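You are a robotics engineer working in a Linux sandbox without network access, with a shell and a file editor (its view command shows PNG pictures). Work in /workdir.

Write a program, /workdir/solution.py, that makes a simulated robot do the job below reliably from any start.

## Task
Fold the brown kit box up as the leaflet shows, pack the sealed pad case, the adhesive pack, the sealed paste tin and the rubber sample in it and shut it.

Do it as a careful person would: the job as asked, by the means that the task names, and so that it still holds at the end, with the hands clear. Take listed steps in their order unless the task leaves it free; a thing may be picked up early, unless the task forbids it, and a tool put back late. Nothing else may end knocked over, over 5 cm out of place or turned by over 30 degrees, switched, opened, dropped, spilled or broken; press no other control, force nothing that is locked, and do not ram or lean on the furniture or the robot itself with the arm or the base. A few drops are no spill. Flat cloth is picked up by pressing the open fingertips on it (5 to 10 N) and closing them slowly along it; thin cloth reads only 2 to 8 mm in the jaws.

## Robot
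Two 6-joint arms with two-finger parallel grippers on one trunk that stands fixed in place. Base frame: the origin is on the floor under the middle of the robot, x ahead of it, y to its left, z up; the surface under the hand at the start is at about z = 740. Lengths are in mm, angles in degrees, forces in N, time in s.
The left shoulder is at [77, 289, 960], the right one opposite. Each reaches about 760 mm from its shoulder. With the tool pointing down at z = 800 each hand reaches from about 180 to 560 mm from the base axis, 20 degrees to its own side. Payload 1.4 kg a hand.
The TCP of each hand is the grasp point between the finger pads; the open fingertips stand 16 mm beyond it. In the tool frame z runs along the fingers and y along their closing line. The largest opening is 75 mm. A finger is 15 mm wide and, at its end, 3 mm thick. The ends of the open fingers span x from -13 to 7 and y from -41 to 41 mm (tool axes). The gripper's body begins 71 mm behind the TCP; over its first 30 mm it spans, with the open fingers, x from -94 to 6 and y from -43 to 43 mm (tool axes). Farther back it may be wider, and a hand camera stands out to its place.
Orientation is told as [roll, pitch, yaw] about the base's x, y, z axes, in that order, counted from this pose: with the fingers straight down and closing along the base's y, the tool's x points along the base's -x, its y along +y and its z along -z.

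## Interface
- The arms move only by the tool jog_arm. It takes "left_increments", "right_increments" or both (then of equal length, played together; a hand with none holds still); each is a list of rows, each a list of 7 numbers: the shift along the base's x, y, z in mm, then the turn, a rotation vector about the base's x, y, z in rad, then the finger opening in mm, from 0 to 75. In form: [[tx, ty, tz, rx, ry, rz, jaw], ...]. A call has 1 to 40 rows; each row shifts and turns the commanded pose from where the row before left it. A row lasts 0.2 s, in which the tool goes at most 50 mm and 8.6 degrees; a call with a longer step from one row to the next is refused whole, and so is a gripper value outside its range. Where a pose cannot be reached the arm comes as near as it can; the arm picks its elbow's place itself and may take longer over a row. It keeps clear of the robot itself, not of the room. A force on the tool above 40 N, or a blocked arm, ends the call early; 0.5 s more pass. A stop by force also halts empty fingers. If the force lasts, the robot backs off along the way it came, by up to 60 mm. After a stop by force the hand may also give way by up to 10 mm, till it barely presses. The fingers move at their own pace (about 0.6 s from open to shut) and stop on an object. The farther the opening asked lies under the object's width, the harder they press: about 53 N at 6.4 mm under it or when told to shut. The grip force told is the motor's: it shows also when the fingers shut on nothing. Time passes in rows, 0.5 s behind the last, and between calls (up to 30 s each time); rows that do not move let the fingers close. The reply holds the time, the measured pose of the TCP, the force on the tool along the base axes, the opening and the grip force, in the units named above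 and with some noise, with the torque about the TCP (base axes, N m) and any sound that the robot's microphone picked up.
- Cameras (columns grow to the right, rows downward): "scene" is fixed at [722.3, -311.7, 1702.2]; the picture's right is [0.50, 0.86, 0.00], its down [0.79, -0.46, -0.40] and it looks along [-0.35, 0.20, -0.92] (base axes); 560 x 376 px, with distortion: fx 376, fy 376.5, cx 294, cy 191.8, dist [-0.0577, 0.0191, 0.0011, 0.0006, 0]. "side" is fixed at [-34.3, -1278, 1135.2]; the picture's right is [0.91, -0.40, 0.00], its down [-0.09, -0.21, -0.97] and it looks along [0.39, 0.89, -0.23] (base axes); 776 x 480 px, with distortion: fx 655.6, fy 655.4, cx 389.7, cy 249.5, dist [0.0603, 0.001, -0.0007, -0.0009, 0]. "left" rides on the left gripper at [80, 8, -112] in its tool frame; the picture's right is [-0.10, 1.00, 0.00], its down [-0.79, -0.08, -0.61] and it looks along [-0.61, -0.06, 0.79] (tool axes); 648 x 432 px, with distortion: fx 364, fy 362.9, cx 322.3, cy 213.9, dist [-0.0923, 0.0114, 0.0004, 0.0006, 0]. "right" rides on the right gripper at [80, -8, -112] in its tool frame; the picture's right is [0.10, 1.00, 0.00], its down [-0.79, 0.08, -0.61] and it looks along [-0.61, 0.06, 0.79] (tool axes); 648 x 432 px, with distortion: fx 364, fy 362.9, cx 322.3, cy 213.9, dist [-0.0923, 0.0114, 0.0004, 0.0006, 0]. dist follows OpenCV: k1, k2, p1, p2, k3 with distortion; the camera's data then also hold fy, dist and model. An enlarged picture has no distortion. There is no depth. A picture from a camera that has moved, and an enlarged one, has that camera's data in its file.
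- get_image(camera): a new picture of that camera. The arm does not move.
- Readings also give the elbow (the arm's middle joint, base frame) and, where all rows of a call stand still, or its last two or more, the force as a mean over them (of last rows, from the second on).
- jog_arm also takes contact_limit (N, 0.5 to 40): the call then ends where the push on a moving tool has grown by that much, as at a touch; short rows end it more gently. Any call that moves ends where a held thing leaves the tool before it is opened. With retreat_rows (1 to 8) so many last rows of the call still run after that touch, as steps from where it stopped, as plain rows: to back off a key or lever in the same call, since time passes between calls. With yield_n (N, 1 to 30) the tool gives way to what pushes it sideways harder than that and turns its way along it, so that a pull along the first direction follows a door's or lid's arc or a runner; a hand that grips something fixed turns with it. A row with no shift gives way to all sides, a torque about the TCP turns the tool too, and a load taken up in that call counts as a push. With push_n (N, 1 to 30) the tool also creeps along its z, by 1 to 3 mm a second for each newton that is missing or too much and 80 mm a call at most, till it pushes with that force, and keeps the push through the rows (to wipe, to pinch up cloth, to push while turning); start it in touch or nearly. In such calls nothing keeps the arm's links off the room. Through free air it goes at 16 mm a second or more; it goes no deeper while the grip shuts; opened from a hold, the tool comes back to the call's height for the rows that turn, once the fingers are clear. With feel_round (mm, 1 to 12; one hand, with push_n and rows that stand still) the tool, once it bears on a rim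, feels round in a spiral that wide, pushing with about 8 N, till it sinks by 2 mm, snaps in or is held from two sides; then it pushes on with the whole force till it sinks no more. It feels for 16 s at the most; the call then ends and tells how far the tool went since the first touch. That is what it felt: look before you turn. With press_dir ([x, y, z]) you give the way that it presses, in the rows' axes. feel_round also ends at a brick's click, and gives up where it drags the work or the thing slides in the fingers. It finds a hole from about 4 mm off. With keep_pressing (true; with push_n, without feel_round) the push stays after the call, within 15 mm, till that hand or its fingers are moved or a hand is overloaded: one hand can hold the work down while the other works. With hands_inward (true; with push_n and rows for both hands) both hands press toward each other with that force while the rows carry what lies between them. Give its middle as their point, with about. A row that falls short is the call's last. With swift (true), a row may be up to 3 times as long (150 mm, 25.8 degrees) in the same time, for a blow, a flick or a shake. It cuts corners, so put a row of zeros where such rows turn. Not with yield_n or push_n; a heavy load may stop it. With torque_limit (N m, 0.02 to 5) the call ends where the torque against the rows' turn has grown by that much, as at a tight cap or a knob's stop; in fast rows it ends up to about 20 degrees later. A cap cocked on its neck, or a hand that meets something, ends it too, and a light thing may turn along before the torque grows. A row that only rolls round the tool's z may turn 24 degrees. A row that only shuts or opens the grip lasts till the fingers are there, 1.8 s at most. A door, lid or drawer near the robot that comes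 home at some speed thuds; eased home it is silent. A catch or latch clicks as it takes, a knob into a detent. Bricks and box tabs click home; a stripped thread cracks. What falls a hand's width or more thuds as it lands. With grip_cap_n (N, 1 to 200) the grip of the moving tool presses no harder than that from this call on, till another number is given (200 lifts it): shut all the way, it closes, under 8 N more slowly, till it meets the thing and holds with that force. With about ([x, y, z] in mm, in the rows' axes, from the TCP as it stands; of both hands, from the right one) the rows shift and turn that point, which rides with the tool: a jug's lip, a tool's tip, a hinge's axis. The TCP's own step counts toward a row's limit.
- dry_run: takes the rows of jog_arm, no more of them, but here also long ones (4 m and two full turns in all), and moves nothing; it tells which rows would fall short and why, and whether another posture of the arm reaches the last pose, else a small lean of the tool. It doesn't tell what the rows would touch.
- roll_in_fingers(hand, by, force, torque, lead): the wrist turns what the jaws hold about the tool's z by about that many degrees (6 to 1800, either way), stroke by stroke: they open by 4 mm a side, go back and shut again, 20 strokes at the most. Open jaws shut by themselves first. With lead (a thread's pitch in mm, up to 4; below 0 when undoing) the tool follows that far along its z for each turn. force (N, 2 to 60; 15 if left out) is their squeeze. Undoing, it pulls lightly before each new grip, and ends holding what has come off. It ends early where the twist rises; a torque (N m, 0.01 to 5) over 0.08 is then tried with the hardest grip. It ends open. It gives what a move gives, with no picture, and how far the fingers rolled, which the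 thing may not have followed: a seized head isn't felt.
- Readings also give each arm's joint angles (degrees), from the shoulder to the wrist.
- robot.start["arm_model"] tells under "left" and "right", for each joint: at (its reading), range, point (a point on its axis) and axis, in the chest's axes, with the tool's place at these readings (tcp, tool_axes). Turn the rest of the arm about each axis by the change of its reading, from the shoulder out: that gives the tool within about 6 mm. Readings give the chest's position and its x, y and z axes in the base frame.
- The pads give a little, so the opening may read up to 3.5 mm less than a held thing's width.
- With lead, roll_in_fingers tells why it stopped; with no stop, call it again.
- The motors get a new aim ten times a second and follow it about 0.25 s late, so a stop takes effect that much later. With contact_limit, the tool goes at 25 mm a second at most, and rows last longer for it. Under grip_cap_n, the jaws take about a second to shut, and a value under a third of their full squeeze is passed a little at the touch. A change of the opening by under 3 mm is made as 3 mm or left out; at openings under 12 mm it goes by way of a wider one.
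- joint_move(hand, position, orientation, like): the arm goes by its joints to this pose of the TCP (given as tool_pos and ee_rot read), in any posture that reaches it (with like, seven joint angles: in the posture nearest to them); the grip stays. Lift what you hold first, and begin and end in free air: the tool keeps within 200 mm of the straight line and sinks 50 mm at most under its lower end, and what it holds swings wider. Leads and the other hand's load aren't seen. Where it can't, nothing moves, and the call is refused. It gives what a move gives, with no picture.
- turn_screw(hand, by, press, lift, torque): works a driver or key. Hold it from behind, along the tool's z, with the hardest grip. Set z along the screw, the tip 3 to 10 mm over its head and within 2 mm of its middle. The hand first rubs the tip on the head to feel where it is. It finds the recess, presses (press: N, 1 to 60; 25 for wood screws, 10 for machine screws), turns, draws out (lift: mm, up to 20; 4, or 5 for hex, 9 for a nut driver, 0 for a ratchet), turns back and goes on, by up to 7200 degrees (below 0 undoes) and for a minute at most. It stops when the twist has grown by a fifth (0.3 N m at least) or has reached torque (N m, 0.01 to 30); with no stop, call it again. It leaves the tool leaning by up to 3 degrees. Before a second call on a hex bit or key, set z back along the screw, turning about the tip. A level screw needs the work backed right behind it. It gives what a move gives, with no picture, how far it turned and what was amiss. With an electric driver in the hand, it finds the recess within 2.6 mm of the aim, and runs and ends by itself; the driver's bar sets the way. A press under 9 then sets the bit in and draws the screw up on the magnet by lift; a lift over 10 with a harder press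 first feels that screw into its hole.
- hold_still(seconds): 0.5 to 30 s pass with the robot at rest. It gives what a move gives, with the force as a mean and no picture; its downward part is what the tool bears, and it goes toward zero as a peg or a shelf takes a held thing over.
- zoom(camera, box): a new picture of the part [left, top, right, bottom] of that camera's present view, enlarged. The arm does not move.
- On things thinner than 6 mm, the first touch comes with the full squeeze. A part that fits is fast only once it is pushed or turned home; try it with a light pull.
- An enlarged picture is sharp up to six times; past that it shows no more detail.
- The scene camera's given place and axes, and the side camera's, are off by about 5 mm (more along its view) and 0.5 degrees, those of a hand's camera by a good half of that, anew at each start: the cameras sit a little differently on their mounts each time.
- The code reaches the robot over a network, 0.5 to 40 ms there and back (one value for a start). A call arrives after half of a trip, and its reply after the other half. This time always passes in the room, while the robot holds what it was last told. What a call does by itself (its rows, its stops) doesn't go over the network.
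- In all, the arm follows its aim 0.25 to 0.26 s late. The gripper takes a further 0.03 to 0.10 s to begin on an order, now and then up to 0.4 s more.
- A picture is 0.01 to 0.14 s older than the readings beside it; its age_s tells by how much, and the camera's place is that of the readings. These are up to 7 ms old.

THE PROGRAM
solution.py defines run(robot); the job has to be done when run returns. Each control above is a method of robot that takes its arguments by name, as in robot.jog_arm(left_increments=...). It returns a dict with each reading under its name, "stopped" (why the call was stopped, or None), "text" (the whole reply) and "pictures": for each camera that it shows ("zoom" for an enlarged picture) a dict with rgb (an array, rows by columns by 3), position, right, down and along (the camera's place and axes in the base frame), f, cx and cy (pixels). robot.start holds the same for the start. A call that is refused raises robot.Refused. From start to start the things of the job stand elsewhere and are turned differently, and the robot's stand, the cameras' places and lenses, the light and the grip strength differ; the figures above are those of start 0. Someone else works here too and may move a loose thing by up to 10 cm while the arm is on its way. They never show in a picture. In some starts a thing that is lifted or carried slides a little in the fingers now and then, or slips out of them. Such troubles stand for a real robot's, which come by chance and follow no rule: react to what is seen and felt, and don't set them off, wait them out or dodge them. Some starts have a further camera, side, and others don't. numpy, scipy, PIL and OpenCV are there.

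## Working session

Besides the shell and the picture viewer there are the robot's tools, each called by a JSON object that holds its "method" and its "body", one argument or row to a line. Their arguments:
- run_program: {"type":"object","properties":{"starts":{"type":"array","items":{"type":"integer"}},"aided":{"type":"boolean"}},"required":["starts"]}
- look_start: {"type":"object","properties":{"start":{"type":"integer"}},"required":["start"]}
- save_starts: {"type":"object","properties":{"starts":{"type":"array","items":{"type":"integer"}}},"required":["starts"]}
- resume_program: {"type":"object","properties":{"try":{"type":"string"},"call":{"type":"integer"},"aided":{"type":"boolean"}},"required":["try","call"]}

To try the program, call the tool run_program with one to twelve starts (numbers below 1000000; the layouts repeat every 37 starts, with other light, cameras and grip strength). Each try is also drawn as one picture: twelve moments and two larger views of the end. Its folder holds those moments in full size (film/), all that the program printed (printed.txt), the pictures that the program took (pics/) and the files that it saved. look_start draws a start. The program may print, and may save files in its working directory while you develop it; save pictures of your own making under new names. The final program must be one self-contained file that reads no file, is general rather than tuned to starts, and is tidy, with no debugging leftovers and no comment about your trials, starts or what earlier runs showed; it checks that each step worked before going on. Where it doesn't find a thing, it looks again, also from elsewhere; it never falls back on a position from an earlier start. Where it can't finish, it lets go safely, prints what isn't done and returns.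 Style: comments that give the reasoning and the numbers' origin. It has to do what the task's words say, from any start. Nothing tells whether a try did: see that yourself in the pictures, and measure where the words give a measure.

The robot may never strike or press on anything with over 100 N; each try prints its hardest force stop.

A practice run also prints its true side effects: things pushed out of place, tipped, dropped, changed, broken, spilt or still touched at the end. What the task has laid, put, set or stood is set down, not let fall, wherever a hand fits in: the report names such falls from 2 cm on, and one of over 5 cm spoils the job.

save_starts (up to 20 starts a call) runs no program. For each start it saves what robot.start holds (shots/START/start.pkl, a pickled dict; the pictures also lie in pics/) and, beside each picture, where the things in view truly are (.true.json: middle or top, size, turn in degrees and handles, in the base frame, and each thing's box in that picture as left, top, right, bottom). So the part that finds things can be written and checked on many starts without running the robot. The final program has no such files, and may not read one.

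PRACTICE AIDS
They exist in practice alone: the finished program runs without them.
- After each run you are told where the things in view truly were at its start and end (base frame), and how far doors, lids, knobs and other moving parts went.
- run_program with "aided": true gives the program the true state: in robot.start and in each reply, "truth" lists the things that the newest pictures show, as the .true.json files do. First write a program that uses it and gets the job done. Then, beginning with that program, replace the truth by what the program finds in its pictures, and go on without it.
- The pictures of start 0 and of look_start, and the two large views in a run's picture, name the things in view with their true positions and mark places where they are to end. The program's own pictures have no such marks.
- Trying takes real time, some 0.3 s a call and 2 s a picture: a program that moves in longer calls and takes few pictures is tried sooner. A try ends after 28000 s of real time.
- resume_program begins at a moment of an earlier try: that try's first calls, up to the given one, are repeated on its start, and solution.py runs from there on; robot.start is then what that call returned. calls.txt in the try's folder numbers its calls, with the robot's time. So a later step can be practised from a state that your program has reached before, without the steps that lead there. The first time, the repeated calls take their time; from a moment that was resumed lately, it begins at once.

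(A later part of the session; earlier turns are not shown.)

View /workdir/runs/096_start5/film.png

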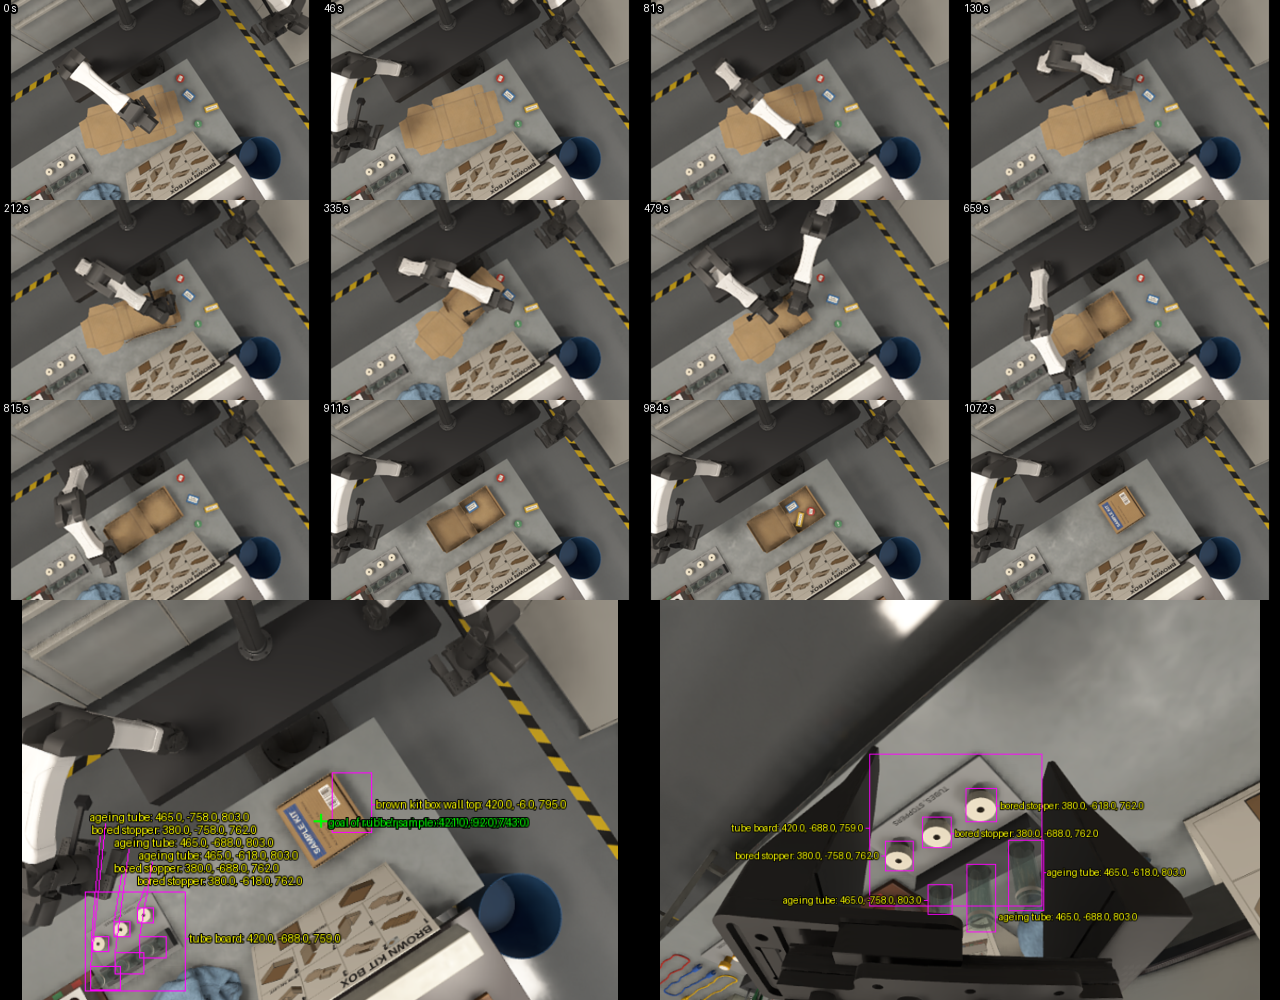

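```bash
cd /workdir; cp -r src old/src_0800; cat /tmp/dryA.txt /tmp/dryB.txt | grep STOP; cat runs/096_start5/log.txt | cut -c1-330
```

```text
4 STOP raise the side walls no room for the hands (near)
18 STOP raise the side walls no room for the hands (near)
22 STOP raise the side walls no room for the hands (far)
30 STOP raise the side walls no room for the hands (far)
36 STOP pack the four things the adhesive pack is out of reach
1 STOP raise the side walls no room for the hands (far)
13 STOP pack the four things the adhesive pack is out of reach
17 STOP raise the side walls no room for the hands (far)
23 STOP raise the side walls no room for the hands (far)
25 STOP raise the side walls no room for the hands (far)
35 STOP pack the four things the adhesive pack is out of reach
== find the blank  [ 394. -189.  -15.] [ 395. -190.  -15.]
CK 1 30 t46
Lift far ('right', 0, -1, 40) | 66/0/0 66/0/0 53/14/0 52/0/14 52/0/14 75/0/14 => 14 d 1 0 0 t70
Climb far ('right', 0, -1, 59) | 68/0/14 68/0/14 2/50/85 2/50/87 2/50/87 3/50/142 2/50/93 60/0/87 60/0/87 => 87 d 7 2 0 t101
Lift near ('right', 60, 1, 40) | 68/0/0 68/0/0 53/9/0 50/0/6 51/0/6 75/0/6 => 6 d -2 1 1 t123
Lift near ('right', 60, 1, 40) | 66/0/6 66/0/6 52/12/6 50/3/49 50/2/26 75/0/20 => 20 d -1 1 0 t148
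Climb near ('right', 0, 1, 40) | 68/0/20 68/0/20 21/50/36 2/50/85 2/50/85 2/50/128 2/50/92 60/0/75 60/0/75 => 75 d -4 1 0 t180
== raise the side walls near=75 far=86 ffe=-13 fbe=-14 [ 393. -183.  -14.] [ 396. -185.  -14.]
CK 2 109 t180
Lift top ('right', -50, 1, 40) | 75/0/0,-0,-0 75/0/0,-0,-0 61/12/-0,1,-0 59/1/-0,30,15 60/5/-0,17,5 75/0/-0,11,1 => -0,11,1 d 1 1 0 t200
Lift top ('right', -50, 1, 40) | 75/0/-0,11,1 74/0/-0,11,1 58/8/-0,11,1 57/1/-0,42,14 57/3/-0,27,7 75/0/-0,17,0 => -0,17,0 d 0 2 0 t218
ear nfe ('right', -1, 0) | 49/0/-0,74,y0 2/50/-1,89,y-1 2/50/147,90,y-2 2/50/90,90,y-2 40/0/84,75,y-1 40/0/84,75,y-1 => 84,75,y-1 d -3 2 -1 t244
ear fbe ('right', 1, 0) | 50/0/-14,86,y0 2/50/-15,88,y-1 2/50/161,89,y-2 2/50/91,88,y-3 40/0/90,87,y-3 40/0/90,87,y-3 => 90,87,y-3 d -2 4 -3 t277
   look 168 right 0.94 nbe:86/66~2
ear nbe ('right', -1, 15) | 52/0/0,75,y0 2/33/9,88,y6 3/35/140,92,y32 2/33/63,88,y31 40/0/66,75,y31 40/0/66,75,y31 => 66,75,y31 d -44 49 31 t309
   look 170 right 0.97 nbe:85/66~2
   look 179 right 0.99 top:22/17~3
ear ffe ('right', 1, 30) | 50/0/-13,87,y0 2/50/14,89,y2 2/50/153,90,y2 2/50/89,89,y2 40/0/88,88,y2 40/0/88,88,y2 => 88,88,y2 d 3 -3 2 t344
ear nbe ('right', -1, 0) | 50/0/67,74,y0 2/50/70,78,y-2 2/50/165,85,y3 2/50/90,76,y3 40/0/89,75,y3 40/0/89,75,y3 => 89,75,y3 d 0 4 3 t372
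== fold the ears in front=2 top=17 near=75 nfe=84 nbe=89 far=88 ffe=88 fbe=90 [ 349. -125.   18.] [ 351. -126.   18.]
CK 3 190 t372
   look 192 right 0.66 top:23/17~2
   look 199 right 0.97 top:23/17~2
shift [ 398. -154.    0.] ('far', 0, 1, 0) | 75/0/88 2/50/89 2/49/89 75/0/88 75/0/88 => 88 d 49 -31 -17 t401
roll_front (-30, -15) (-25, 1, -30) (74, 10, 10, -90, 18) n199 [ 399. -155.    0.]
       look 201 right 0.88 top:22/17~1
r75 1,17,1 | r2 0,17,1 | r2 0,17,1 | l0 0,17,1 | l0 -0,18,1 | l0 5,23,4 | left hand: stopped in row 6 (left hand): the force on the tool passed its limit at 40 N (the readings are from after the stop); the commanded pose is now the measured one
left hand: stopped in row 6 (left hand): the force on the tool passed its limit at 40 N (the readings are from after the stop); the commanded pose is now the measured one
l74 40,29,5 | l75 16,18,1 | r75 16,18,1 | r75 16,18,1 | => 16,18,1 d 2 -2 -1 t440
roll_front (-30, -15) (-25, 1, -30) (74, 10, 10, -90, 18) n218 [ 401. -159.    0.]
    r75 16,18,1 | r2 16,17,1 | r2 16,17,1 |    look 226 left 0.90 inner:19/1~8 top:4/17~9
l0 16,17,1 | l0 16,17,1 | l0 25,29,6 | l0 43,22,2 | l0 64,22,2 | l15 90,22,2 | l36 90,35,7 | l36 90,53,10 | l34 90,95,9 | l51 90,90,7 | l46 90,98,14 | l36 90,98,33 | l23 90,98,59 | l10 90,70,109 | left hand: stopped in row 5 (left hand): the held thing left the tool; the commanded pose is now the measured one
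l11 90,70,109 | l9 90,71,109 | r2 90,71,109 | r75 90,71,109 | r75 90,71,109 | right hand: right hand out of reach, approached as far as the arm can: row 30 (row 30: the arm would meet the other arm; short by 6.0 mm and 3.0 degrees)
   look 249 right 0.97 ffe:85/90~1
r0 90,71,109 | r0 90,72,108 |    SOUND heard click, click 515.1
l10 90,89,91 | l13 90,90,90 | l35 90,90,89 | r0 90,90,89 | l35 90,90,89 |    look 264 left 0.96 top:72/90~1 inner:108/89~1 ffe:85/90~1
=> 90,90,89 d 2 -1 0 t529
== roll the front wall over front=90 top=91 inner=88 near=90 nfe=90 nbe=89 far=89 ffe=90 fbe=90 [ 403. -160.    0.] [ 404. -161.    0.]
CK 4 276 t553
Lift nw ('right', 0, -1, 40) | 59/0/0 59/0/0 45/14/0 44/0/13 44/0/13 75/0/13 => 13 d -1 0 0 t580
Lift nw ('right', 0, -1, 40) | 58/0/13 58/0/13 45/11/13 43/0/57 44/4/34 75/0/26 => 26 d 0 -1 0 t602
Lift fw ('right', 0, 1, 40) | 60/0/0 60/0/0 47/14/0 46/0/10 46/0/10 75/0/10 => 10 d 0 0 0 t625
Lift fw ('right', 0, 1, 40) | 60/0/10 59/0/10 47/12/10 45/1/52 46/6/28 75/0/24 => 24 d 1 -1 0 t650
Climb fw ('right', 0, 1, 56) | 59/0/24 59/0/24 2/50/86 2/50/88 2/50/88 2/50/146 2/50/92 60/0/86 60/0/86 => 86 d 6 1 0 t681
Climb nw ('right', 0, 1, 40) | 60/0/26 60/1/26 2/50/84 2/50/86 2/50/86 2/50/128 2/50/91 60/0/75 60/0/75 => 75 d -2 -1 0 t715
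   look 390 right 0.82 nw:88/92~1
Flatten nw ('right', 0, 1, 40) | 72/0/75 73/1/75 74/0/75 69/0/80 62/0/91 54/0/98 45/0/111 38/0/122 32/0/129 26/0/141 22/0/155 61/0/92 74/0/92 => 92 d 2 1 1 t753
   look 399 right 0.81 nw:88/92~1
shift [416. -99.   0.] ('near', 0, 1, 0) | 74/0/90 2/50/90 2/50/90 75/0/90 75/0/90 => 90 d 7 60 -1 t769
   look 401 right 0.97 nw:88/92~1
   look 413 right 0.98 nw:88/92~1
Lift flap ('right', 55, -1, 40) | 59/0/1 59/0/1 45/13/1 43/2/45 43/4/23 75/0/20 => 20 d 0 -1 0 t793
   look 415 right 0.97 nw:88/92~1
   look 431 right 0.91 nw:88/92~1
Climb flap ('right', 0, -1, 2) | 61/0/20 60/0/20 2/50/86 2/50/87 2/50/87 2/50/91 2/50/89 60/0/53 60/0/53 => 53 d -1 13 1 t820
== fold the wings and the flap front=90 top=91 inner=88 flap=53 near=90 nfe=90 nbe=89 nw=92 far=89 ffe=90 fbe=90 fw=85 [415. -87.   1.] [416. -90.   1.]
CK 5 431 t820
lift_lid -15 (-30, 84) n431 [415. -87.   1.]
    l49 -0,0,53 | l9 -0,0,53 | l9 -2,0,53 | r0 -2,15,52 | r0 -2,4,52 | l9 40,4,52 | l50 39,4,52 | l50 39,4,52 |    look 448 left 0.91 nw:88/92~1
=> 39,3,52 d 3 1 0 t867
== raise the lid front=90 top=89 inner=90 back=39 lid=3 flap=52 near=90 nfe=90 nbe=90 nw=92 far=89 ffe=90 fbe=90 fw=85 [419. -89.   1.] [419. -89.   1.]
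CK 6 448 t867
carry pad case[429.  76.  18.] left 15 46 18 pad case[ 379. -130.  271.] 271 n449 [419. -89.   1.]
    =>  d 0 0 0 t875
    true [ 461.   80.  749. -140.] -> [ 461.   80.  749. -140.] hoped [462.  82.  40.]
carry pad case[462.  81.  40.] left 15 46 40 pad case[ 380. -129.  271.] 271 n453 [419. -89.   1.]
    l72  | l72  | l46  | l46  | l46  | l46  | l46  | l56  | l56  | =>  d 1 0 0 t905
    true [ 461.   80.  749. -140.] -> [ 377. -126.  752.   92.] hoped [ 378. -130.  271.]
   look 469 scene 0.98 nw:88/92~1
carry adhesive pack[549. 138.  77.] left 25 32 -103 adhesive pack[ 458. -128.  496.] 316 n472 [417. -89.   1.]
    l58  | l58  | l32  | l31  | l31  | l31  | l31  | l42  | l42  | =>  d 0 0 0 t947
    true [551. 139. 750.  76.] -> [ 457. -125.  753.  136.] hoped [ 458. -129.  496.]
carry paste tin[326.  87. -35.] left 15 46 -39 paste tin[457. -59. 338.] 338 n494 [417. -89.   1.]
    l72  | l72  | l45  | l45  | l45  | l45  | l45  | l56  | l56  | =>  d 0 1 0 t978
    true [327.  87. 749. 123.] -> [452. -54. 752. 141.] hoped [457. -60. 338.]
   look 513 scene 0.99 nw:88/92~1
carry rubber sample[582.  31. -85.] left 42 40 -27 rubber sample[377. -60. 271.] 271 n516 [417. -88.   1.]
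    l65  | l65  | l38  | l38  | l38  | l38  | l38  | l50  | l50  | =>  d 0 -1 0 t1019
    true [585.  33. 749. -10.] -> [376. -55. 752. -72.] hoped [376. -60. 271.]
== pack the four things front=90 top=89 inner=90 back=38 lid=2 flap=52 near=89 nfe=90 nbe=90 nw=92 far=89 ffe=90 fbe=90 fw=85 [416. -88.   1.] [420. -89.   1.]
CK 7 538 t1022
tuck_lid -15 -15 n538 [416. -88.   1.]
    l0 38,2,52 | r59 90,59,52 | l0 90,59,52 |    look 547 left 0.85 nw:88/92~1
l57 90,63,52 | l57 89,72,96 |    look 550 left 0.81 nw:88/92~1
l57 88,94,86 | l57 88,94,86 | r59 88,94,86 |    look 556 right 0.91 lid:89/94~1
=> 88,94,86 d 1 -1 0 t1068
== shut the lid front=90 top=89 inner=90 back=88 lid=94 flap=86 near=90 nfe=90 nbe=90 nw=92 far=90 ffe=90 fbe=90 fw=88 [419. -89.   1.] [421. -90.   1.]
CK 8 556 t1068
DONE front=90 top=89 inner=90 back=88 lid=94 flap=86 near=90 nfe=90 nbe=90 nw=92 far=90 ffe=90 fbe=90 fw=88
```

```bash
cd /workdir; for s in 33 16; do echo "#### $s"; cat runs/096_start$s/log.txt | cut -c1-420 | grep -v "^CK"; done
```

```text
#### 33
== find the blank  [ 395. -205.  -20.] [ 395. -208.  -20.]
Lift far ('right', 0, -1, 40) | 66/0/0 66/0/0 51/14/0 50/6/43 50/6/22 75/0/14 => 14 d 2 0 0 t71
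Climb far ('right', 0, -1, 59) | 71/0/14 71/0/14 2/53/85 2/53/88 2/53/88 3/53/142 2/53/92 60/0/87 60/0/87 => 87 d 2 -2 0 t103
Lift near ('right', 0, 1, 40) | 67/0/0 66/0/0 53/14/0 50/2/43 52/0/17 75/0/17 => 17 d -2 1 0 t127
Climb near ('right', 0, 1, 40) | 69/0/17 69/0/17 19/53/45 2/53/86 2/53/86 2/53/129 2/52/91 60/0/75 60/0/75 => 75 d -3 0 0 t160
== raise the side walls near=75 far=86 ffe=-14 fbe=-14 [ 391. -205.  -20.] [ 394. -209.  -20.]
Lift top ('right', -50, 1, 40) | 74/0/0,-0,-0 73/0/0,-0,-0 61/11/-0,1,0 59/0/-0,30,15 61/0/-0,9,-1 75/0/-0,9,-1 => -0,9,-1 d 1 2 0 t179
Lift top ('right', -50, 1, 40) | 75/0/-0,9,-1 74/0/-0,9,-1 61/9/-0,9,-1 59/0/-0,39,13 61/5/-0,24,5 75/0/-0,16,1 => -0,16,1 d 1 3 0 t199
   look 131 right 0.97 nfe:76/84~3
ear nfe ('right', -1, 0) | 49/0/-0,75,y0 2/54/-1,89,y-1 2/53/147,91,y-1 2/53/90,90,y-1 40/0/84,75,y-1 40/0/84,75,y-1 => 84,75,y-1 d -4 1 -1 t226
ear fbe ('right', 1, 0) | 50/0/-14,86,y0 2/50/-16,88,y0 2/51/158,87,y-4 2/49/90,88,y-4 40/0/89,88,y-4 40/0/89,88,y-4 => 89,88,y-4 d 1 6 -4 t259
ear nbe ('right', -1, 30) | 51/0/0,75,y0 2/53/18,90,y13 2/53/162,91,y13 2/53/80,90,y14 40/0/79,76,y13 40/0/79,76,y13 => 79,76,y13 d -14 26 13 t292
   look 155 right 0.94 nbe:83/79~1
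ear nbe ('right', -1, 0) | 50/0/79,76,y0 2/53/83,76,y1 2/53/160,83,y9 2/53/83,75,y11 40/0/82,75,y11 40/0/82,75,y11 => 82,75,y11 d -2 15 11 t321
   look 175 right 0.97 nbe:89/83~2
ear nbe ('right', -1, 0) | 50/0/82,75,y0 2/53/84,75,y0 2/53/159,83,y9 2/53/84,76,y9 40/0/83,76,y9 40/0/83,76,y9 => 83,76,y9 d -5 13 9 t350
   look 177 right 0.89 nbe:88/83~2
   look 186 right 0.98 nbe:87/83~2
ear ffe ('right', 1, 30) | 50/0/-14,87,y0 2/32/11,88,y3 2/33/150,89,y4 2/32/88,88,y4 40/0/86,88,y4 40/0/86,88,y4 => 86,88,y4 d 3 -4 4 t377
   look 188 right 0.94 nbe:87/83~1
ear nbe ('right', -1, 0) | 50/0/83,75,y0 2/53/88,75,y0 2/53/164,84,y4 2/53/88,76,y5 40/0/88,76,y5 40/0/88,76,y5 => 88,76,y5 d -5 6 5 t404
== fold the ears in front=2 top=16 near=76 nfe=84 nbe=88 far=88 ffe=86 fbe=89 [ 368. -138.   16.] [ 370. -141.   17.]
shift [ 419. -195.    0.] ('near', 0, -1, 0) | 75/0/76 2/53/90 2/53/90 75/0/76 75/0/76 => 76 d 48 -54 -16 t438
roll_front (-45, -15) (-50, 1, -30) (74, 10, 20, -90, 18) n206 [ 415. -190.    1.]
    r75 1,16,1 | r2 0,16,1 | r2 0,16,1 | l0 0,16,1 | l0 -0,17,1 | l0 -0,17,1 | l0 7,40,12 | l0 24,38,9 | l0 52,31,6 | l15 79,26,4 | l36 89,26,4 | l39 90,39,9 | l34 90,66,12 | l51 90,69,11 | l51 90,69,12 | l51 90,70,13 | l51 90,72,17 | l45 89,73,38 | l45 89,74,53 | l36 89,74,64 | l36 89,75,68 | l24 89,80,81 | l24 89,81,83 | l24 89,81,86 | l12 90,70,107 | l9 90,71,109 | r2 90,71,109 | r74 90,72,108 | r74 90,72,108 | ri
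right hand: right hand out of reach, approached as far as the arm can: row 1 (row 1: the arm would meet the other arm; short by 15.0 mm and 7.0 degrees)
right hand: right hand out of reach, approached as far as the arm can: row 2 (row 2: the arm would meet the other arm; short by 15.0 mm and 6.0 degrees)
=> 90,72,108 d 2 -9 -1 t505
trouble: no free way for the right hand
   look 252 right 0.96 top:89/70~0 inner:89/109~0
== roll the front wall over front=90 top=70 inner=108 near=90 nfe=90 nbe=88 far=88 ffe=90 fbe=89 [ 419. -201.   -0.] [ 420. -203.    0.]
   look 273 right 0.99 near:90/77~0
Lift nw ('right', 30, 1, 40) | 60/0/0 60/0/0 44/11/0 41/0/16 44/0/16 75/0/16 => 16 d -1 0 0 t561
Lift fw ('right', 0, 1, 40) | 58/0/0 58/0/0 46/12/0 46/0/14 46/0/14 74/0/14 => 14 d 1 -1 0 t588
   look 301 right 0.80 nbe:96/88~3
Climb fw ('right', 0, -1, 59) | 62/0/14 62/0/14 2/53/84 2/53/86 2/53/87 2/53/149 2/53/92 60/0/88 60/0/88 => 88 d 0 -3 0 t624
   look 303 right 0.82 nbe:96/88~3 near:90/76~0
   look 320 right FAILED nbe:96/88~3 near:90/75~0
   look 322 right 0.87 nbe:97/88~2
Climb nw ('right', 30, 1, 34) | 61/0/16 61/0/16 18/53/42 2/53/85 2/53/86 2/52/122 2/53/92 60/0/71 60/0/71 => 71 d -1 -2 1 t674
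   look 324 right 0.70 nbe:97/88~2 near:89/75~0
   look 344 right 0.64 nbe:98/88~2
Flatten nw ('right', 30, 1, 35) | 75/0/71 74/0/71 74/0/73 74/0/74 63/0/86 55/0/98 46/0/110 39/0/119 33/0/127 27/0/143 23/0/157 63/0/93 75/0/93 => 93 d 0 1 0 t718
   look 346 right 0.61 near:90/75~0 nbe:98/88~2 nfe:89/84~0 inner:90/62~0 front:90/50~0 top:90/44~0 ffe:89/85~0
   look 353 right 0.65 nbe:98/88~1 nfe:89/84~0 inner:90/61~0 front:90/49~0 top:90/44~0
shift [ 417. -141.    0.] ('near', 0, 1, 0) | 75/0/75 2/53/90 2/53/90 75/0/76 75/0/76 => 76 d -1 60 -1 t746
   look 365 right 0.99 nw:89/93~1
Lift flap ('right', 55, -1, 40) | 58/0/1 58/0/1 44/10/1 42/2/44 42/2/22 75/0/19 => 19 d 0 -2 0 t774
   look 367 right 0.85 nw:89/93~1
   look 383 right 0.91 nw:89/93~1
Climb flap ('right', 0, -1, 2) | 61/0/19 61/0/19 10/53/48 2/53/84 2/54/85 2/53/90 2/53/88 60/0/52 60/0/52 => 52 d 0 10 0 t801
== fold the wings and the flap front=49 top=44 inner=61 flap=52 near=76 nfe=84 nbe=88 nw=93 far=87 ffe=85 fbe=88 fw=87 [ 416. -138.    1.] [ 418. -140.    0.]
lift_lid -15 (-30, 84) n383 [ 416. -138.    1.]
       look 387 left FAILED inner:90/61~0 top:90/44~0 front:89/48~0 nfe:89/83~0 ffe:89/85~0
   look 389 left 0.87 nw:89/93~1 nfe:89/83~0 inner:90/61~0
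=> 0,-0,52 d 0 0 0 t820
lift_lid -15 (-30, 84) n389 [ 417. -138.    1.]
       look 392 left FAILED inner:90/61~0 top:90/44~0 front:89/48~0 nfe:89/83~0 ffe:89/85~0
   look 394 left 0.94 nfe:89/83~0 inner:90/61~0 front:89/48~0 top:90/44~0 ffe:89/85~0
=> 0,-0,52 d 0 0 0 t837
lift_lid -15 (-30, 84) n394 [ 417. -138.    1.]
       look 397 left FAILED inner:90/61~0 top:90/44~0 front:89/48~0 nfe:89/83~0 ffe:89/85~0
   look 399 left 0.75 nfe:89/83~0 inner:90/61~0 top:90/44~0 front:89/48~0 ffe:89/85~0
=> 0,-0,52 d 0 0 0 t851
trouble: the lid does not stay up
   look 401 scene 0.80 nw:89/93~1
lift_lid -15 (-30, 84) n401 [ 417. -138.    0.]
       look 404 left FAILED inner:90/61~0 top:90/44~0 front:89/48~0 nfe:89/83~0 ffe:90/85~0
   look 406 left 0.95 nfe:89/83~0 inner:90/61~0 top:90/44~0 front:89/48~0 ffe:90/85~0
=> 0,-0,52 d 0 0 0 t874
lift_lid -15 (-30, 84) n406 [ 417. -140.    0.]
       look 409 left FAILED inner:90/61~0 top:90/44~0 front:89/48~0 nfe:89/83~0 ffe:90/85~0
   look 411 left 0.98 nfe:89/83~0 inner:90/61~0 front:89/48~0 top:90/44~0 ffe:90/85~0
=> 0,-0,52 d 0 0 0 t893
lift_lid -15 (-30, 84) n411 [ 416. -140.    0.]
       look 414 left FAILED inner:90/61~0 top:90/44~0 front:89/48~0 nfe:89/83~0 ffe:90/85~0
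   look 416 left 0.72 nfe:89/83~0 inner:90/61~0 top:90/44~0 front:89/48~0 ffe:89/85~0
=> 0,-0,52 d 0 0 0 t909
trouble: the lid does not stay up
lift_lid -15 (-30, 84) n418 [ 417. -139.    0.]
       look 421 left FAILED inner:90/61~0 top:90/44~0 front:89/48~0 nfe:89/83~0 ffe:89/85~0
   look 423 left 0.96 nfe:89/83~0 inner:90/61~0 front:89/48~0 top:90/44~0
=> 0,-0,52 d 0 0 0 t938
lift_lid -15 (-30, 84) n423 [ 417. -140.    0.]
       look 426 left FAILED inner:90/61~0 top:90/44~0 front:89/48~0 nfe:89/83~0 ffe:89/85~0
   look 428 left 0.85 nfe:89/83~0 inner:90/61~0 top:90/44~0 front:89/48~0 ffe:89/85~0
=> 0,-0,52 d 0 0 0 t954
lift_lid -15 (-30, 84) n428 [ 416. -140.    0.]
       look 431 left FAILED inner:90/61~0 top:90/44~0 front:89/48~0 nfe:89/83~0 ffe:89/85~0
   look 433 left 0.96 nfe:89/83~0 inner:90/61~0 front:89/48~0 top:90/44~0 ffe:89/85~0
=> 0,-0,52 d 0 0 0 t972
trouble: the lid does not stay up
STOP raise the lid the lid does not stay up
#### 16
== find the blank  [ 396. -196.    0.] [ 397. -194.    0.]
Lift far ('right', 0, 1, 40) | 66/0/0 66/0/0 49/10/0 49/7/42 49/7/20 75/0/15 => 15 d 1 0 0 t73
Climb far ('right', 0, -1, 59) | 69/0/15 69/0/15 2/55/85 2/55/87 2/56/87 3/55/142 2/55/93 60/0/87 60/0/87 => 87 d 8 2 0 t106
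shift [ 419. -174.    0.] ('far', 0, 1, 0) | 75/0/87 2/55/90 2/55/89 75/0/87 75/0/87 => 87 d 16 19 0 t126
Lift near ('right', 0, 1, 40) | 66/0/0 66/0/0 53/9/0 51/0/7 51/0/7 75/0/7 => 7 d -2 1 0 t151
Lift near ('right', 0, 1, 40) | 68/0/7 68/0/7 52/12/7 50/2/50 50/1/28 75/0/21 => 21 d -2 0 0 t173
Climb near ('right', -60, -1, 40) | 68/0/21 68/0/21 2/55/84 2/55/86 2/55/86 2/55/128 2/55/92 60/0/75 60/0/75 => 75 d -7 5 2 t206
== raise the side walls near=75 far=86 ffe=-14 fbe=-14 [ 409. -167.    2.] [ 411. -167.    2.]
Lift top ('right', -50, 1, 40) | 75/0/1,-0,-0 74/0/0,-0,-0 63/11/-0,1,-0 61/0/-0,7,-1 63/0/-0,7,-1 75/0/-0,7,-1 => -0,7,-1 d 0 3 -1 t227
Lift top ('right', -50, 1, 40) | 75/0/-0,7,-1 75/0/-0,7,-1 60/10/-0,7,-1 58/1/-0,36,14 59/5/-0,22,6 75/0/-0,14,0 => -0,14,0 d 0 2 0 t248
ear nfe ('right', -1, 0) | 49/0/-0,74,y0 2/55/-2,88,y-1 3/55/147,90,y-1 2/55/90,90,y-1 40/0/84,75,y-1 40/0/84,75,y-1 => 84,75,y-1 d 2 2 -1 t275
ear nbe ('right', -1, 0) | 49/0/0,75,y0 2/55/0,89,y1 2/55/164,88,y2 2/55/92,88,y2 40/0/91,75,y2 40/0/91,75,y2 => 91,75,y2 d 2 2 2 t308
ear fbe ('right', 1, 0) | 49/0/-14,86,y0 2/55/-15,89,y0 2/55/156,87,y-5 2/55/86,88,y-6 40/0/85,87,y-6 40/0/85,87,y-6 => 85,87,y-6 d 0 12 -6 t341
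shift [ 399. -172.    0.] ('near', 0, 1, 0) | 75/0/75 2/55/90 2/55/89 75/0/75 75/0/75 => 75 d -8 -22 5 t358
ear ffe ('right', 1, 30) | 50/0/-13,87,y0 2/55/13,88,y2 2/55/148,88,y6 2/55/86,87,y6 40/0/85,87,y6 40/0/85,87,y6 => 85,87,y6 d 6 -9 6 t386
ear fbe ('right', 1, 0) | 50/0/85,87,y0 2/55/86,87,y0 2/55/157,88,y-6 2/56/86,87,y-6 40/0/86,87,y-6 40/0/86,87,y-6 => 86,87,y-6 d 9 12 -6 t412
ear fbe ('right', 1, 0) | 50/0/86,87,y0 2/55/85,87,y0 2/55/154,88,y-8 2/55/84,87,y-9 40/0/83,87,y-9 40/0/83,87,y-9 => 83,87,y-9 d 12 14 -9 t437
ear fbe ('right', 1, 0) | 50/0/83,87,y0 2/55/82,87,y0 2/54/157,88,y-6 2/55/86,87,y-6 40/0/85,87,y-6 40/0/85,87,y-6 => 85,87,y-6 d 11 9 -6 t464
ear fbe ('right', 1, 0) | 49/0/85,87,y0 2/55/85,87,y0 2/55/158,88,y-5 2/55/87,87,y-5 40/0/86,87,y-5 40/0/86,87,y-5 => 86,87,y-5 d 9 6 -5 t491
ear fbe ('right', 1, 0) | 50/0/86,87,y0 2/53/86,87,y0 2/53/159,89,y-3 2/52/89,88,y-3 40/0/88,88,y-3 40/0/88,88,y-3 => 88,88,y-3 d 6 6 -3 t516
== fold the ears in top=14 near=74 nfe=83 nbe=91 far=88 ffe=84 fbe=88 [ 458. -132.  -22.] [ 460. -130.  -22.]
roll_front (-30, -28) (-50, 1, -15) (74, 0, 20, 90, 18) n251 [ 458. -132.  -22.]
    r75 1,14,0 | r2 1,14,0 | r2 1,14,0 | l0 1,14,0 | l0 0,14,0 | l0 0,28,8 | l0 5,33,11 | l0 18,36,10 | l0 51,28,6 | l15 83,23,4 | l36 90,26,4 | l36 90,39,9 | l34 90,67,13 | l51 90,70,13 | l51 90,71,13 | l52 90,72,14 | l46 89,73,45 | l36 89,74,64 | l36 89,74,73 | l23 89,76,87 | l23 89,76,89 | l11 90,70,108 | left hand: stopped in row 4 (left hand): the held thing left the tool; the commanded pose is now the measured 
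l11 90,70,108 | l9 90,71,109 | r2 90,71,109 | r75 90,72,109 | r75 90,72,109 |    look 285 right 0.92 top:57/72~8
r0 90,72,109 | r0 90,72,109 | l9 90,72,108 | left hand: left hand out of reach, approached as far as the arm can: row 1 (row 1: the arm would meet the other arm; short by 3.0 mm and 1.0 degrees)
left hand: left hand out of reach, approached as far as the arm can: row 1 (row 1: the arm would meet the other arm; short by 3.0 mm and 1.0 degrees)
l75 90,71,108 | l75 90,71,108 | r75 90,71,108 | r75 90,71,108 |    look 300 left 0.86 top:45/71~12 front:74/90~1 inner:59/108~13
=> 90,71,108 d 21 -7 -2 t602
roll_front (-45, -28) (-50, 1, -30) (60, 0, 20, 90, 18) n300 [ 481. -137.  -24.]
       look 303 right 0.86 inner:54/108~17
r75 90,71,108 | r2 52,71,64 | r2 52,71,64 |    look 308 left 0.84 inner:39/64~5 top:65/42~5 ffe:89/85~1
l0 50,43,64 | l0 60,47,68 | l0 75,48,69 | l45 71,45,75 | l45 71,45,76 | l45 72,42,78 | l45 72,41,80 | l45 72,40,82 | the inner wall does not give
l71 73,33,89 | l75 48,43,64 | r75 48,43,64 | r75 48,43,64 |    look 323 left 0.89 inner:79/64~7 top:21/43~4
=> 48,43,64 d -9 -4 5 t652
roll_front (-30, -28) (-50, 1, -30) (74, 0, 20, 90, 18) n323 [ 471. -142.  -19.]
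       look 326 right 0.92 inner:88/64~4
r75 48,43,64 | r2 47,43,63 | r2 47,43,63 |    look 331 left 0.98 inner:84/63~3 top:22/43~3
l0 47,43,63 | l0 60,47,68 | l0 74,48,68 | l45 70,47,73 | l45 70,46,74 | l45 70,46,75 | l45 70,44,76 | l45 70,43,78 | the inner wall does not give
l73 71,39,81 | l75 50,43,64 | r75 50,43,64 | r75 50,43,64 |    look 346 left 0.90 top:28/43~5
=> 50,43,64 d -5 -6 5 t695
roll_front (-45, -28) (-50, 1, -30) (74, 0, 20, 90, 18) n346 [ 465. -146.  -14.]
       look 349 right 0.90 inner:78/64~4 top:26/43~4
r75 50,43,64 | r2 49,43,63 | r2 49,43,63 |    look 354 left 0.96 inner:77/63~3 top:28/43~3
l0 49,43,63 | l0 59,47,68 | l0 75,48,69 | l46 69,47,73 | l45 70,46,74 | l45 70,44,76 | l45 70,43,77 | l45 71,42,79 | the inner wall does not give
l72 71,37,84 | l75 49,43,64 | r75 49,43,64 | r75 49,43,64 |    look 369 left 0.92 inner:79/64~6 top:23/43~4 near:71/75~1
=> 49,43,64 d 5 -1 3 t740
trouble: the tabs do not catch in their slots
roll_front (-45, -28) (-50, 1, -30) (74, 0, 20, 90, 18) n371 [ 470. -150.  -11.]
       look 373 right 0.92 inner:83/64~4 top:22/43~4
r75 49,43,64 | r2 49,43,64 | r2 49,43,64 |    look 378 left 0.96 inner:81/64~3 top:24/43~3
l0 49,43,64 | l0 59,47,68 | l0 76,48,69 | l46 71,46,74 | l46 71,46,75 | l46 71,44,76 | l46 72,43,78 | l46 72,41,80 | the inner wall does not give
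l71 73,34,87 | l75 50,43,64 | r75 49,43,64 | r75 49,43,64 |    look 393 left 0.90 inner:55/64~5
=> 49,43,64 d 7 0 2 t786
roll_front (-58, -28) (-50, 1, -30) (60, 0, 20, 90, 18) n393 [ 476. -147.   -9.]
    r75 49,43,64 | r2 49,43,64 | r2 49,43,64 |    look 401 left 0.97 top:28/43~4
l0 49,43,64 | l0 57,47,68 | l0 72,47,69 | l46 68,45,75 | l45 68,44,76 | l45 68,43,77 | l45 68,41,79 | l45 69,40,80 | the inner wall does not give
l72 69,37,83 | l75 50,43,64 | r75 50,43,64 | r75 50,43,64 |    look 416 left 0.94 inner:73/64~5 top:33/43~4
=> 50,43,64 d 4 0 2 t833
roll_front (-58, -28) (-50, 1, -30) (60, 0, 20, 90, 18) n416 [ 482. -150.   -7.]
       look 419 right 0.93 inner:74/64~4 top:33/43~4
r75 50,43,64 | r2 49,43,64 | r2 49,43,64 |    look 424 left 0.98 inner:77/64~3 top:29/43~3
l0 49,43,64 | l0 58,47,69 | l0 74,48,69 | l45 70,46,73 | l45 70,45,75 | l45 70,44,76 | l45 71,42,78 | l45 71,41,80 | the inner wall does not give
l71 72,35,87 | l75 49,43,64 | r75 49,43,64 | r75 49,43,64 |    look 439 left 0.83 inner:49/64~5
   look 441 left 0.90 inner:50/64~4
=> 49,43,64 d 5 -1 2 t881
roll_front (-58, -28) (-50, 1, -30) (60, 0, 20, 90, 18) n441 [ 486. -148.   -5.]
    r75 49,43,64 | r2 49,43,64 | r2 49,43,64 |    look 449 left 0.97 inner:78/64~4 top:29/43~4
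l0 49,43,64 | l0 58,47,69 | l0 74,48,69 | l36 71,44,77 | l36 71,43,77 | l36 71,42,78 | l36 72,40,81 | l35 72,39,82 | the inner wall does not give
l74 59,46,74 | l75 49,43,64 | r75 49,43,64 | r75 49,43,64 | => 49,43,64 d 7 1 1 t931
trouble: the tabs do not catch in their slots
roll_front (-58, -15) (-50, 1, -30) (60, 0, 20, -90, 18) n466 [ 494. -148.   -4.]
    r75 49,43,64 | r2 49,43,64 | r2 49,43,64 |    look 473 left 0.93 inner:70/64~3 top:36/43~3
l0 49,43,64 | l0 60,47,68 | l0 76,48,68 | l46 70,48,72 | l45 71,46,74 | l45 71,45,75 | l45 71,44,76 | l45 72,43,78 | the inner wall does not give
l73 72,40,80 | l75 52,43,64 | r75 51,43,63 | r75 51,43,63 |    look 488 left 0.93 top:20/43~4
=> 51,43,63 d 2 2 0 t978
roll_front (-45, -28) (-50, 1, -30) (60, 0, 10, -90, 18) n488 [ 494. -148.   -4.]
       look 491 right 0.93 inner:79/63~10 top:27/43~9
r75 51,43,63 | r2 51,43,63 | r2 51,43,63 |    look 496 left 0.98 inner:78/63~4 top:29/43~4
l0 51,43,63 | l0 61,47,68 | l0 75,48,69 | l45 71,47,73 | l45 71,46,74 | l45 71,45,75 | l45 71,44,77 | l46 72,42,79 | left hand: stopped in row 3 (left hand): the arm was blocked; the commanded pose is now the measured one
left hand: stopped in row 3 (left hand): the arm was blocked; the commanded pose is now the measured one
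l74 70,43,77 | l75 52,43,64 | r75 51,43,63 | r75 51,43,63 |    look 513 left 0.96 inner:80/63~5 top:21/43~5
=> 51,43,63 d 2 1 0 t1029
roll_front (-45, -28) (-50, 1, -30) (60, 0, 10, -90, 18) n513 [ 498. -146.   -3.]
       look 516 right 0.92 inner:86/63~4 top:20/43~5
r75 51,43,63 | r2 51,43,63 | r2 51,43,63 |    look 521 left 0.96 inner:84/63~3 top:23/43~3
l0 51,43,63 | l0 62,47,68 | l0 75,48,69 | l45 71,46,74 | l45 71,45,75 | l45 71,44,76 | l45 72,42,78 | l46 72,41,80 | left hand: stopped in row 3 (left hand): the arm was blocked; the commanded pose is now the measured one
left hand: stopped in row 3 (left hand): the arm was blocked; the commanded pose is now the measured one
l75 69,43,77 | l75 52,43,64 | r75 51,43,63 | r75 51,43,63 |    look 538 left 0.98 inner:78/63~6 top:24/43~4
=> 51,43,63 d 5 0 0 t1078
roll_front (-45, -28) (-50, 1, -30) (60, 0, 10, -90, 18) n538 [ 501. -146.   -4.]
       look 541 right 0.91 inner:84/63~4 top:23/43~4
r75 51,43,63 | r2 51,43,63 | r2 51,43,63 |    look 546 left 0.98 inner:82/63~3 top:25/43~3
l0 51,43,63 | l0 63,47,68 | l0 75,48,69 | l46 71,46,74 | l46 71,45,75 | l45 71,44,77 | l45 72,43,78 | l46 72,41,80 | left hand: stopped in row 3 (left hand): the arm was blocked; the commanded pose is now the measured one
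left hand: stopped in row 3 (left hand): the arm was blocked; the commanded pose is now the measured one
l74 70,43,77 | l75 52,43,64 | r75 51,43,63 | r75 51,43,63 | => 51,43,63 d 3 1 0 t1125
trouble: the tabs do not catch in their slots
STOP roll the front wall over the tabs do not catch in their slots
```

```bash
cd /workdir; echo "### 10"; cat runs/096_start10/log.txt | cut -c1-520 | grep -v "^CK" | head -48; echo "### 0"; cat runs/096_start0/log.txt | cut -c1-300 | grep -v "^CK" | head -40
```

```text
### 10
== find the blank  [ 434. -178.   -5.] [ 435. -178.   -4.]
Lift far ('right', 60, 1, 40) | 66/0/0 66/0/0 52/16/0 50/2/42 52/0/16 75/0/16 => 16 d 0 0 -1 t72
Climb far ('right', 0, 1, 59) | 68/0/16 68/0/16 2/54/84 2/54/87 2/54/87 3/54/142 2/54/93 59/0/87 59/0/87 => 87 d 2 4 1 t107
Lift near ('right', 0, 1, 40) | 68/0/0 68/1/0 55/9/0 52/0/13 55/0/13 75/0/13 => 13 d -2 1 0 t127
Climb near ('right', 0, -1, 40) | 69/0/13 69/0/13 23/54/32 2/52/84 2/54/86 2/54/127 2/54/91 60/0/74 60/0/74 => 74 d 1 0 0 t160
== raise the side walls near=74 far=86 ffe=-13 fbe=-14 [ 435. -173.   -5.] [ 436. -173.   -4.]
   look 106 right 1.00 inner:0/12~0 top:12/1~2
Lift top ('right', -50, 1, 40) | 74/0/1,0,-0 73/0/1,0,-0 57/10/-0,0,0 56/3/-0,13,31 56/6/-0,3,21 75/0/-0,1,12 => -0,1,12 d 0 1 0 t183
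   look 108 right 0.91 inner:0/12~0 top:11/1~1
   look 120 right 0.98 inner:0/16~0 top:15/4~2
   look 122 right 1.00 inner:0/16~0 top:16/4~1
Lift top ('right', -50, 1, 40) | 75/0/-0,1,12 75/0/-0,1,12 61/11/-0,1,12 58/0/-0,17,38 60/7/-0,7,24 75/0/-0,4,16 => -0,4,16 d 0 3 0 t207
   look 124 right 1.00 top:17/4~1 inner:0/16~0
   look 133 right 0.97 top:17/4~1 inner:0/16~0
ear nfe ('right', -1, 0) | 49/0/-0,74,y0 2/54/-1,89,y-1 2/54/148,91,y-1 2/54/91,90,y-1 40/0/85,75,y-1 40/0/85,75,y-1 => 85,75,y-1 d -2 1 -1 t233
   look 144 right 0.88 top:17/4~1 inner:0/15~0
ear nbe ('right', -1, 0) | 49/0/0,75,y0 2/55/-1,89,y0 2/54/164,89,y1 2/54/92,88,y1 40/0/91,75,y1 40/0/91,75,y1 => 91,75,y1 d 0 3 1 t267
   look 155 right 0.98 top:18/4~1 inner:0/15~0
ear fbe ('right', 1, 0) | 51/0/-14,86,y0 2/53/-15,88,y0 2/54/158,87,y-5 2/54/88,87,y-5 40/0/87,87,y-5 40/0/87,87,y-5 => 87,87,y-5 d -2 10 -5 t298
   look 157 right 0.88 top:18/4~1 inner:0/15~0
shift [ 408. -171.    0.] ('near', 0, 1, 0) | 75/0/75 2/54/90 2/54/90 75/0/75 75/0/75 => 75 d -20 -16 9 t314
   look 166 right 0.91 inner:0/15~0 top:18/4~1
   look 175 right 0.99 top:18/4~1 inner:0/15~0
ear ffe ('right', 1, 15) | 49/0/-13,87,y0 2/54/-1,88,y1 2/54/144,88,y5 2/54/87,87,y5 40/0/83,87,y5 40/0/83,87,y5 => 83,87,y5 d 4 -5 5 t341
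== fold the ears in top=4 inner=15 near=75 nfe=84 nbe=91 far=87 ffe=83 fbe=87 [ 416. -176.    5.] [ 416. -176.    5.]
roll_front (-15, -28) (-25, 1, -30) (74, 10, 20, -90, 18) n175 [ 416. -176.    5.]
       look 177 right 0.97 top:18/4~1
r75 -0,4,15 | r2 0,4,15 | r2 0,4,15 |    look 182 left 0.91 inner:0/15~0 top:17/4~1
l0 0,4,15 | l0 -0,4,16 | l0 0,4,17 | left hand: stopped in row 7 (left hand): the force on the tool passed its limit at 40 N (the readings are from after the stop); the commanded pose is now the measured one
left hand: stopped in row 7 (left hand): the force on the tool passed its limit at 40 N (the readings are from after the stop); the commanded pose is now the measured one
l74 21,19,39 | l75 5,5,17 | r75 5,5,17 | r75 5,5,17 | => 5,5,17 d 4 -9 -1 t383
roll_front (-15, -28) (-25, 1, -30) (74, 10, 20, -90, 18) n194 [ 418. -182.    4.]
    r75 5,5,17 | r2 5,5,17 | r2 5,5,17 | l0 5,5,17 | l0 5,5,17 | l0 16,15,33 | l0 25,12,27 | l0 48,9,21 | l0 69,9,21 | l16 90,10,22 | l36 90,16,32 | l36 90,35,38 | l32 90,70,39 | l51 90,71,33 | l45 90,90,36 | l36 88,97,46 | l24 89,97,61 | l15 90,74,96 | l9 90,69,111 | r2 90,69,111 | r75 90,69,111 | r75 90,69,111 | right hand: right hand out of reach, approached as far as the arm can: row 2 (row 2: the arm would meet the other arm; short by 12.0 mm and 0.0 degrees)
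l75 57,49,59 | l75 52,49,59 | r75 52,49,59 | r75 52,49,59 |    look 229 left 1.00 top:29/49~5 inner:81/59~5
=> 52,49,59 d 0 1 0 t453
roll_front (-15, -28) (-25, 1, -30) (74, 10, 20, -90, 18) n229 [ 418. -184.    3.]
       look 232 right 0.95 inner:79/59~4 top:30/49~4
r75 52,49,59 | r2 51,49,59 | r2 51,49,59 |    look 237 left 1.00 inner:82/59~3 top:26/49~3
l0 51,49,59 | l0 60,54,62 | l0 71,55,63 | l36 68,50,69 | l36 68,50,69 | l36 68,49,70 | l36 68,49,71 | l36 68,47,73 | left hand: stopped in row 3 (left hand): the arm was blocked (hand on the other arm); the commanded pose is now the measured one
left hand: stopped in row 3 (left hand): the arm was blocked (hand on the other arm); the commanded pose is now the measured one
l75 60,48,72 | l75 51,49,63 | r75 51,49,60 | r75 51,49,60 |    look 254 left 1.00 inner:71/60~5 top:40/49~4
=> 51,49,60 d 3 3 0 t501
roll_front (-15, -28) (-25, 1, -30) (74, 10, 20, -90, 18) n254 [ 422. -181.    4.]
       look 257 right 0.98 inner:68/60~4 top:41/49~4
r75 51,49,60 | r2 51,49,60 | r2 51,49,60 |    look 262 left 0.97 top:26/49~4
l0 51,49,60 | l0 53,53,62 | l0 69,54,63 | l46 62,51,68 | l46 62,50,69 | l46 63,49,71 | l46 63,47,73 | l46 63,46,74 | left hand: stopped in row 3 (left hand): the arm was blocked (hand on the other arm); the commanded pose is now the measured one
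left hand: stopped in row 3 (left hand): the arm was blocked (hand on the other arm); the commanded pose is now the measured one
l75 55,49,71 | l75 51,49,63 | r75 51,49,60 | r75 51,49,60 | => 51,49,60 d 6 3 1 t547
### 0
== find the blank  [ 438. -175.    2.] [ 434. -173.    2.]
Lift far ('right', 60, -1, 40) | 66/0/0 66/0/0 52/9/0 50/0/10 50/0/10 74/0/10 => 10 d -4 -1 1 t73
Lift far ('right', 60, -1, 40) | 66/0/10 65/0/10 52/8/10 50/0/53 51/5/30 75/0/24 => 24 d -2 0 0 t95
the far panel was not caught
Climb far ('right', 0, 1, 59) | 60/0/24 60/0/24 0/41/19 0/41/19 0/40/19 75/0/19 75/0/19 => 19 d -36 -6 3 t118
Climb far ('right', 0, 1, 56) | 68/0/19 68/0/19 2/52/85 2/53/87 2/53/87 3/53/142 2/53/92 60/0/85 60/0/85 => 85 d 4 0 0 t152
shift [ 434. -143.    0.] ('far', 0, 1, 0) | 74/0/85 2/53/89 2/53/88 75/0/85 75/0/85 => 85 d 32 38 -5 t172
right hand: right hand out of reach, approached as far as the arm can: row 11 (row 11: the arm would meet the robot's body; short by 4.0 mm and 3.0 degrees)
right hand: right hand out of reach, approached as far as the arm can: row 1 (row 1: the arm would meet the robot's body; short by 11.0 mm and 7.0 degrees)
right hand: right hand out of reach, approached as far as the arm can: row 1 (row 1: the arm would meet the robot's body; short by 11.0 mm and 7.0 degrees)
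Lift near ('right', -60, 1, 40) | 68/0/0 68/1/0 53/14/0 51/2/44 51/4/21 75/0/19 => 19 d -2 1 0 t197
trouble: no free way for the right hand
   look 122 right 0.82 near:2/19~8
Lift near ('right', 0, 1, 40) | 67/0/19 67/1/19 49/10/19 49/7/50 49/6/28 74/0/21 => 21 d -1 1 0 t225
Climb near ('right', 0, 1, 34) | 68/0/21 69/0/21 2/53/85 2/53/86 2/53/87 2/53/122 2/54/91 60/0/71 60/0/71 => 71 d -5 -5 -1 t256
== raise the side walls near=71 far=84 ffe=-9 fbe=-9 [ 427. -149.   -0.] [ 420. -145.    0.]
right hand: stopped in row 5 (right hand): the force on the tool passed its limit at 40 N (the readings are from after the stop); the commanded pose is now the measured one
Lift top ('right', -50, 1, 40) | 75/0/0,-0,-0 74/0/0,-0,-0 61/0/-0,0,0 75/0/-0,0,0 75/0/-0,0,0 => -0,0,0 d 0 -2 0 t274
shift [ 454. -140.    0.] ('near', 0, 1, 0) | 75/0/71 2/53/90 2/53/91 75/0/71 75/0/71 => 71 d 24 7 0 t289
Lift top ('right', -50, 1, 40) | 75/0/0,0,0 75/0/-0,0,0 61/11/-0,1,0 60/1/-0,31,15 60/6/-0,18,6 75/0/-0,11,0 => -0,11,0 d 0 2 0 t314
Lift top ('right', -50, 1, 40) | 75/0/-0,11,0 74/0/-0,11,0 58/14/-0,11,0 56/4/-0,41,14 56/5/-0,26,8 75/0/-0,16,0 => -0,16,0 d 0 2 0 t335
right hand: stopped in row 1 (right hand): the held thing left the tool; the commanded pose is now the measured one
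   SOUND heard thud 360.8
   look 217 right FAILED nfe:76/1~10
   look 220 right FAILED 
   look 223 right FAILED 
   look 226 right FAILED nfe:76/1~10
ear nfe ('right', -1, 0) | 50/0/0,71,y0 2/53/-0,89,y-1 16/53/2,86,y-85 0/36/1,71,y-81 75/0/1,71,y-80 75/0/1,71,y-92 => 1,71,y-86 d -73 75 -86 t402
trouble: cannot make out the box (near front ear)
   look 229 scene FAILED 
   look 232 right FAILED 
   look 235 right FAILED 
   look 238 right FAILED 
   look 241 right FAILED 
   look 244 right FAILED 
ear nbe ('right', -1, 0) | => 11,71,y0 d -1 0 0 t485
trouble: cannot make out the box (near back ear)
   look 247 scene FAILED 
   look 250 right FAILED 
   look 253 right FAILED 
```

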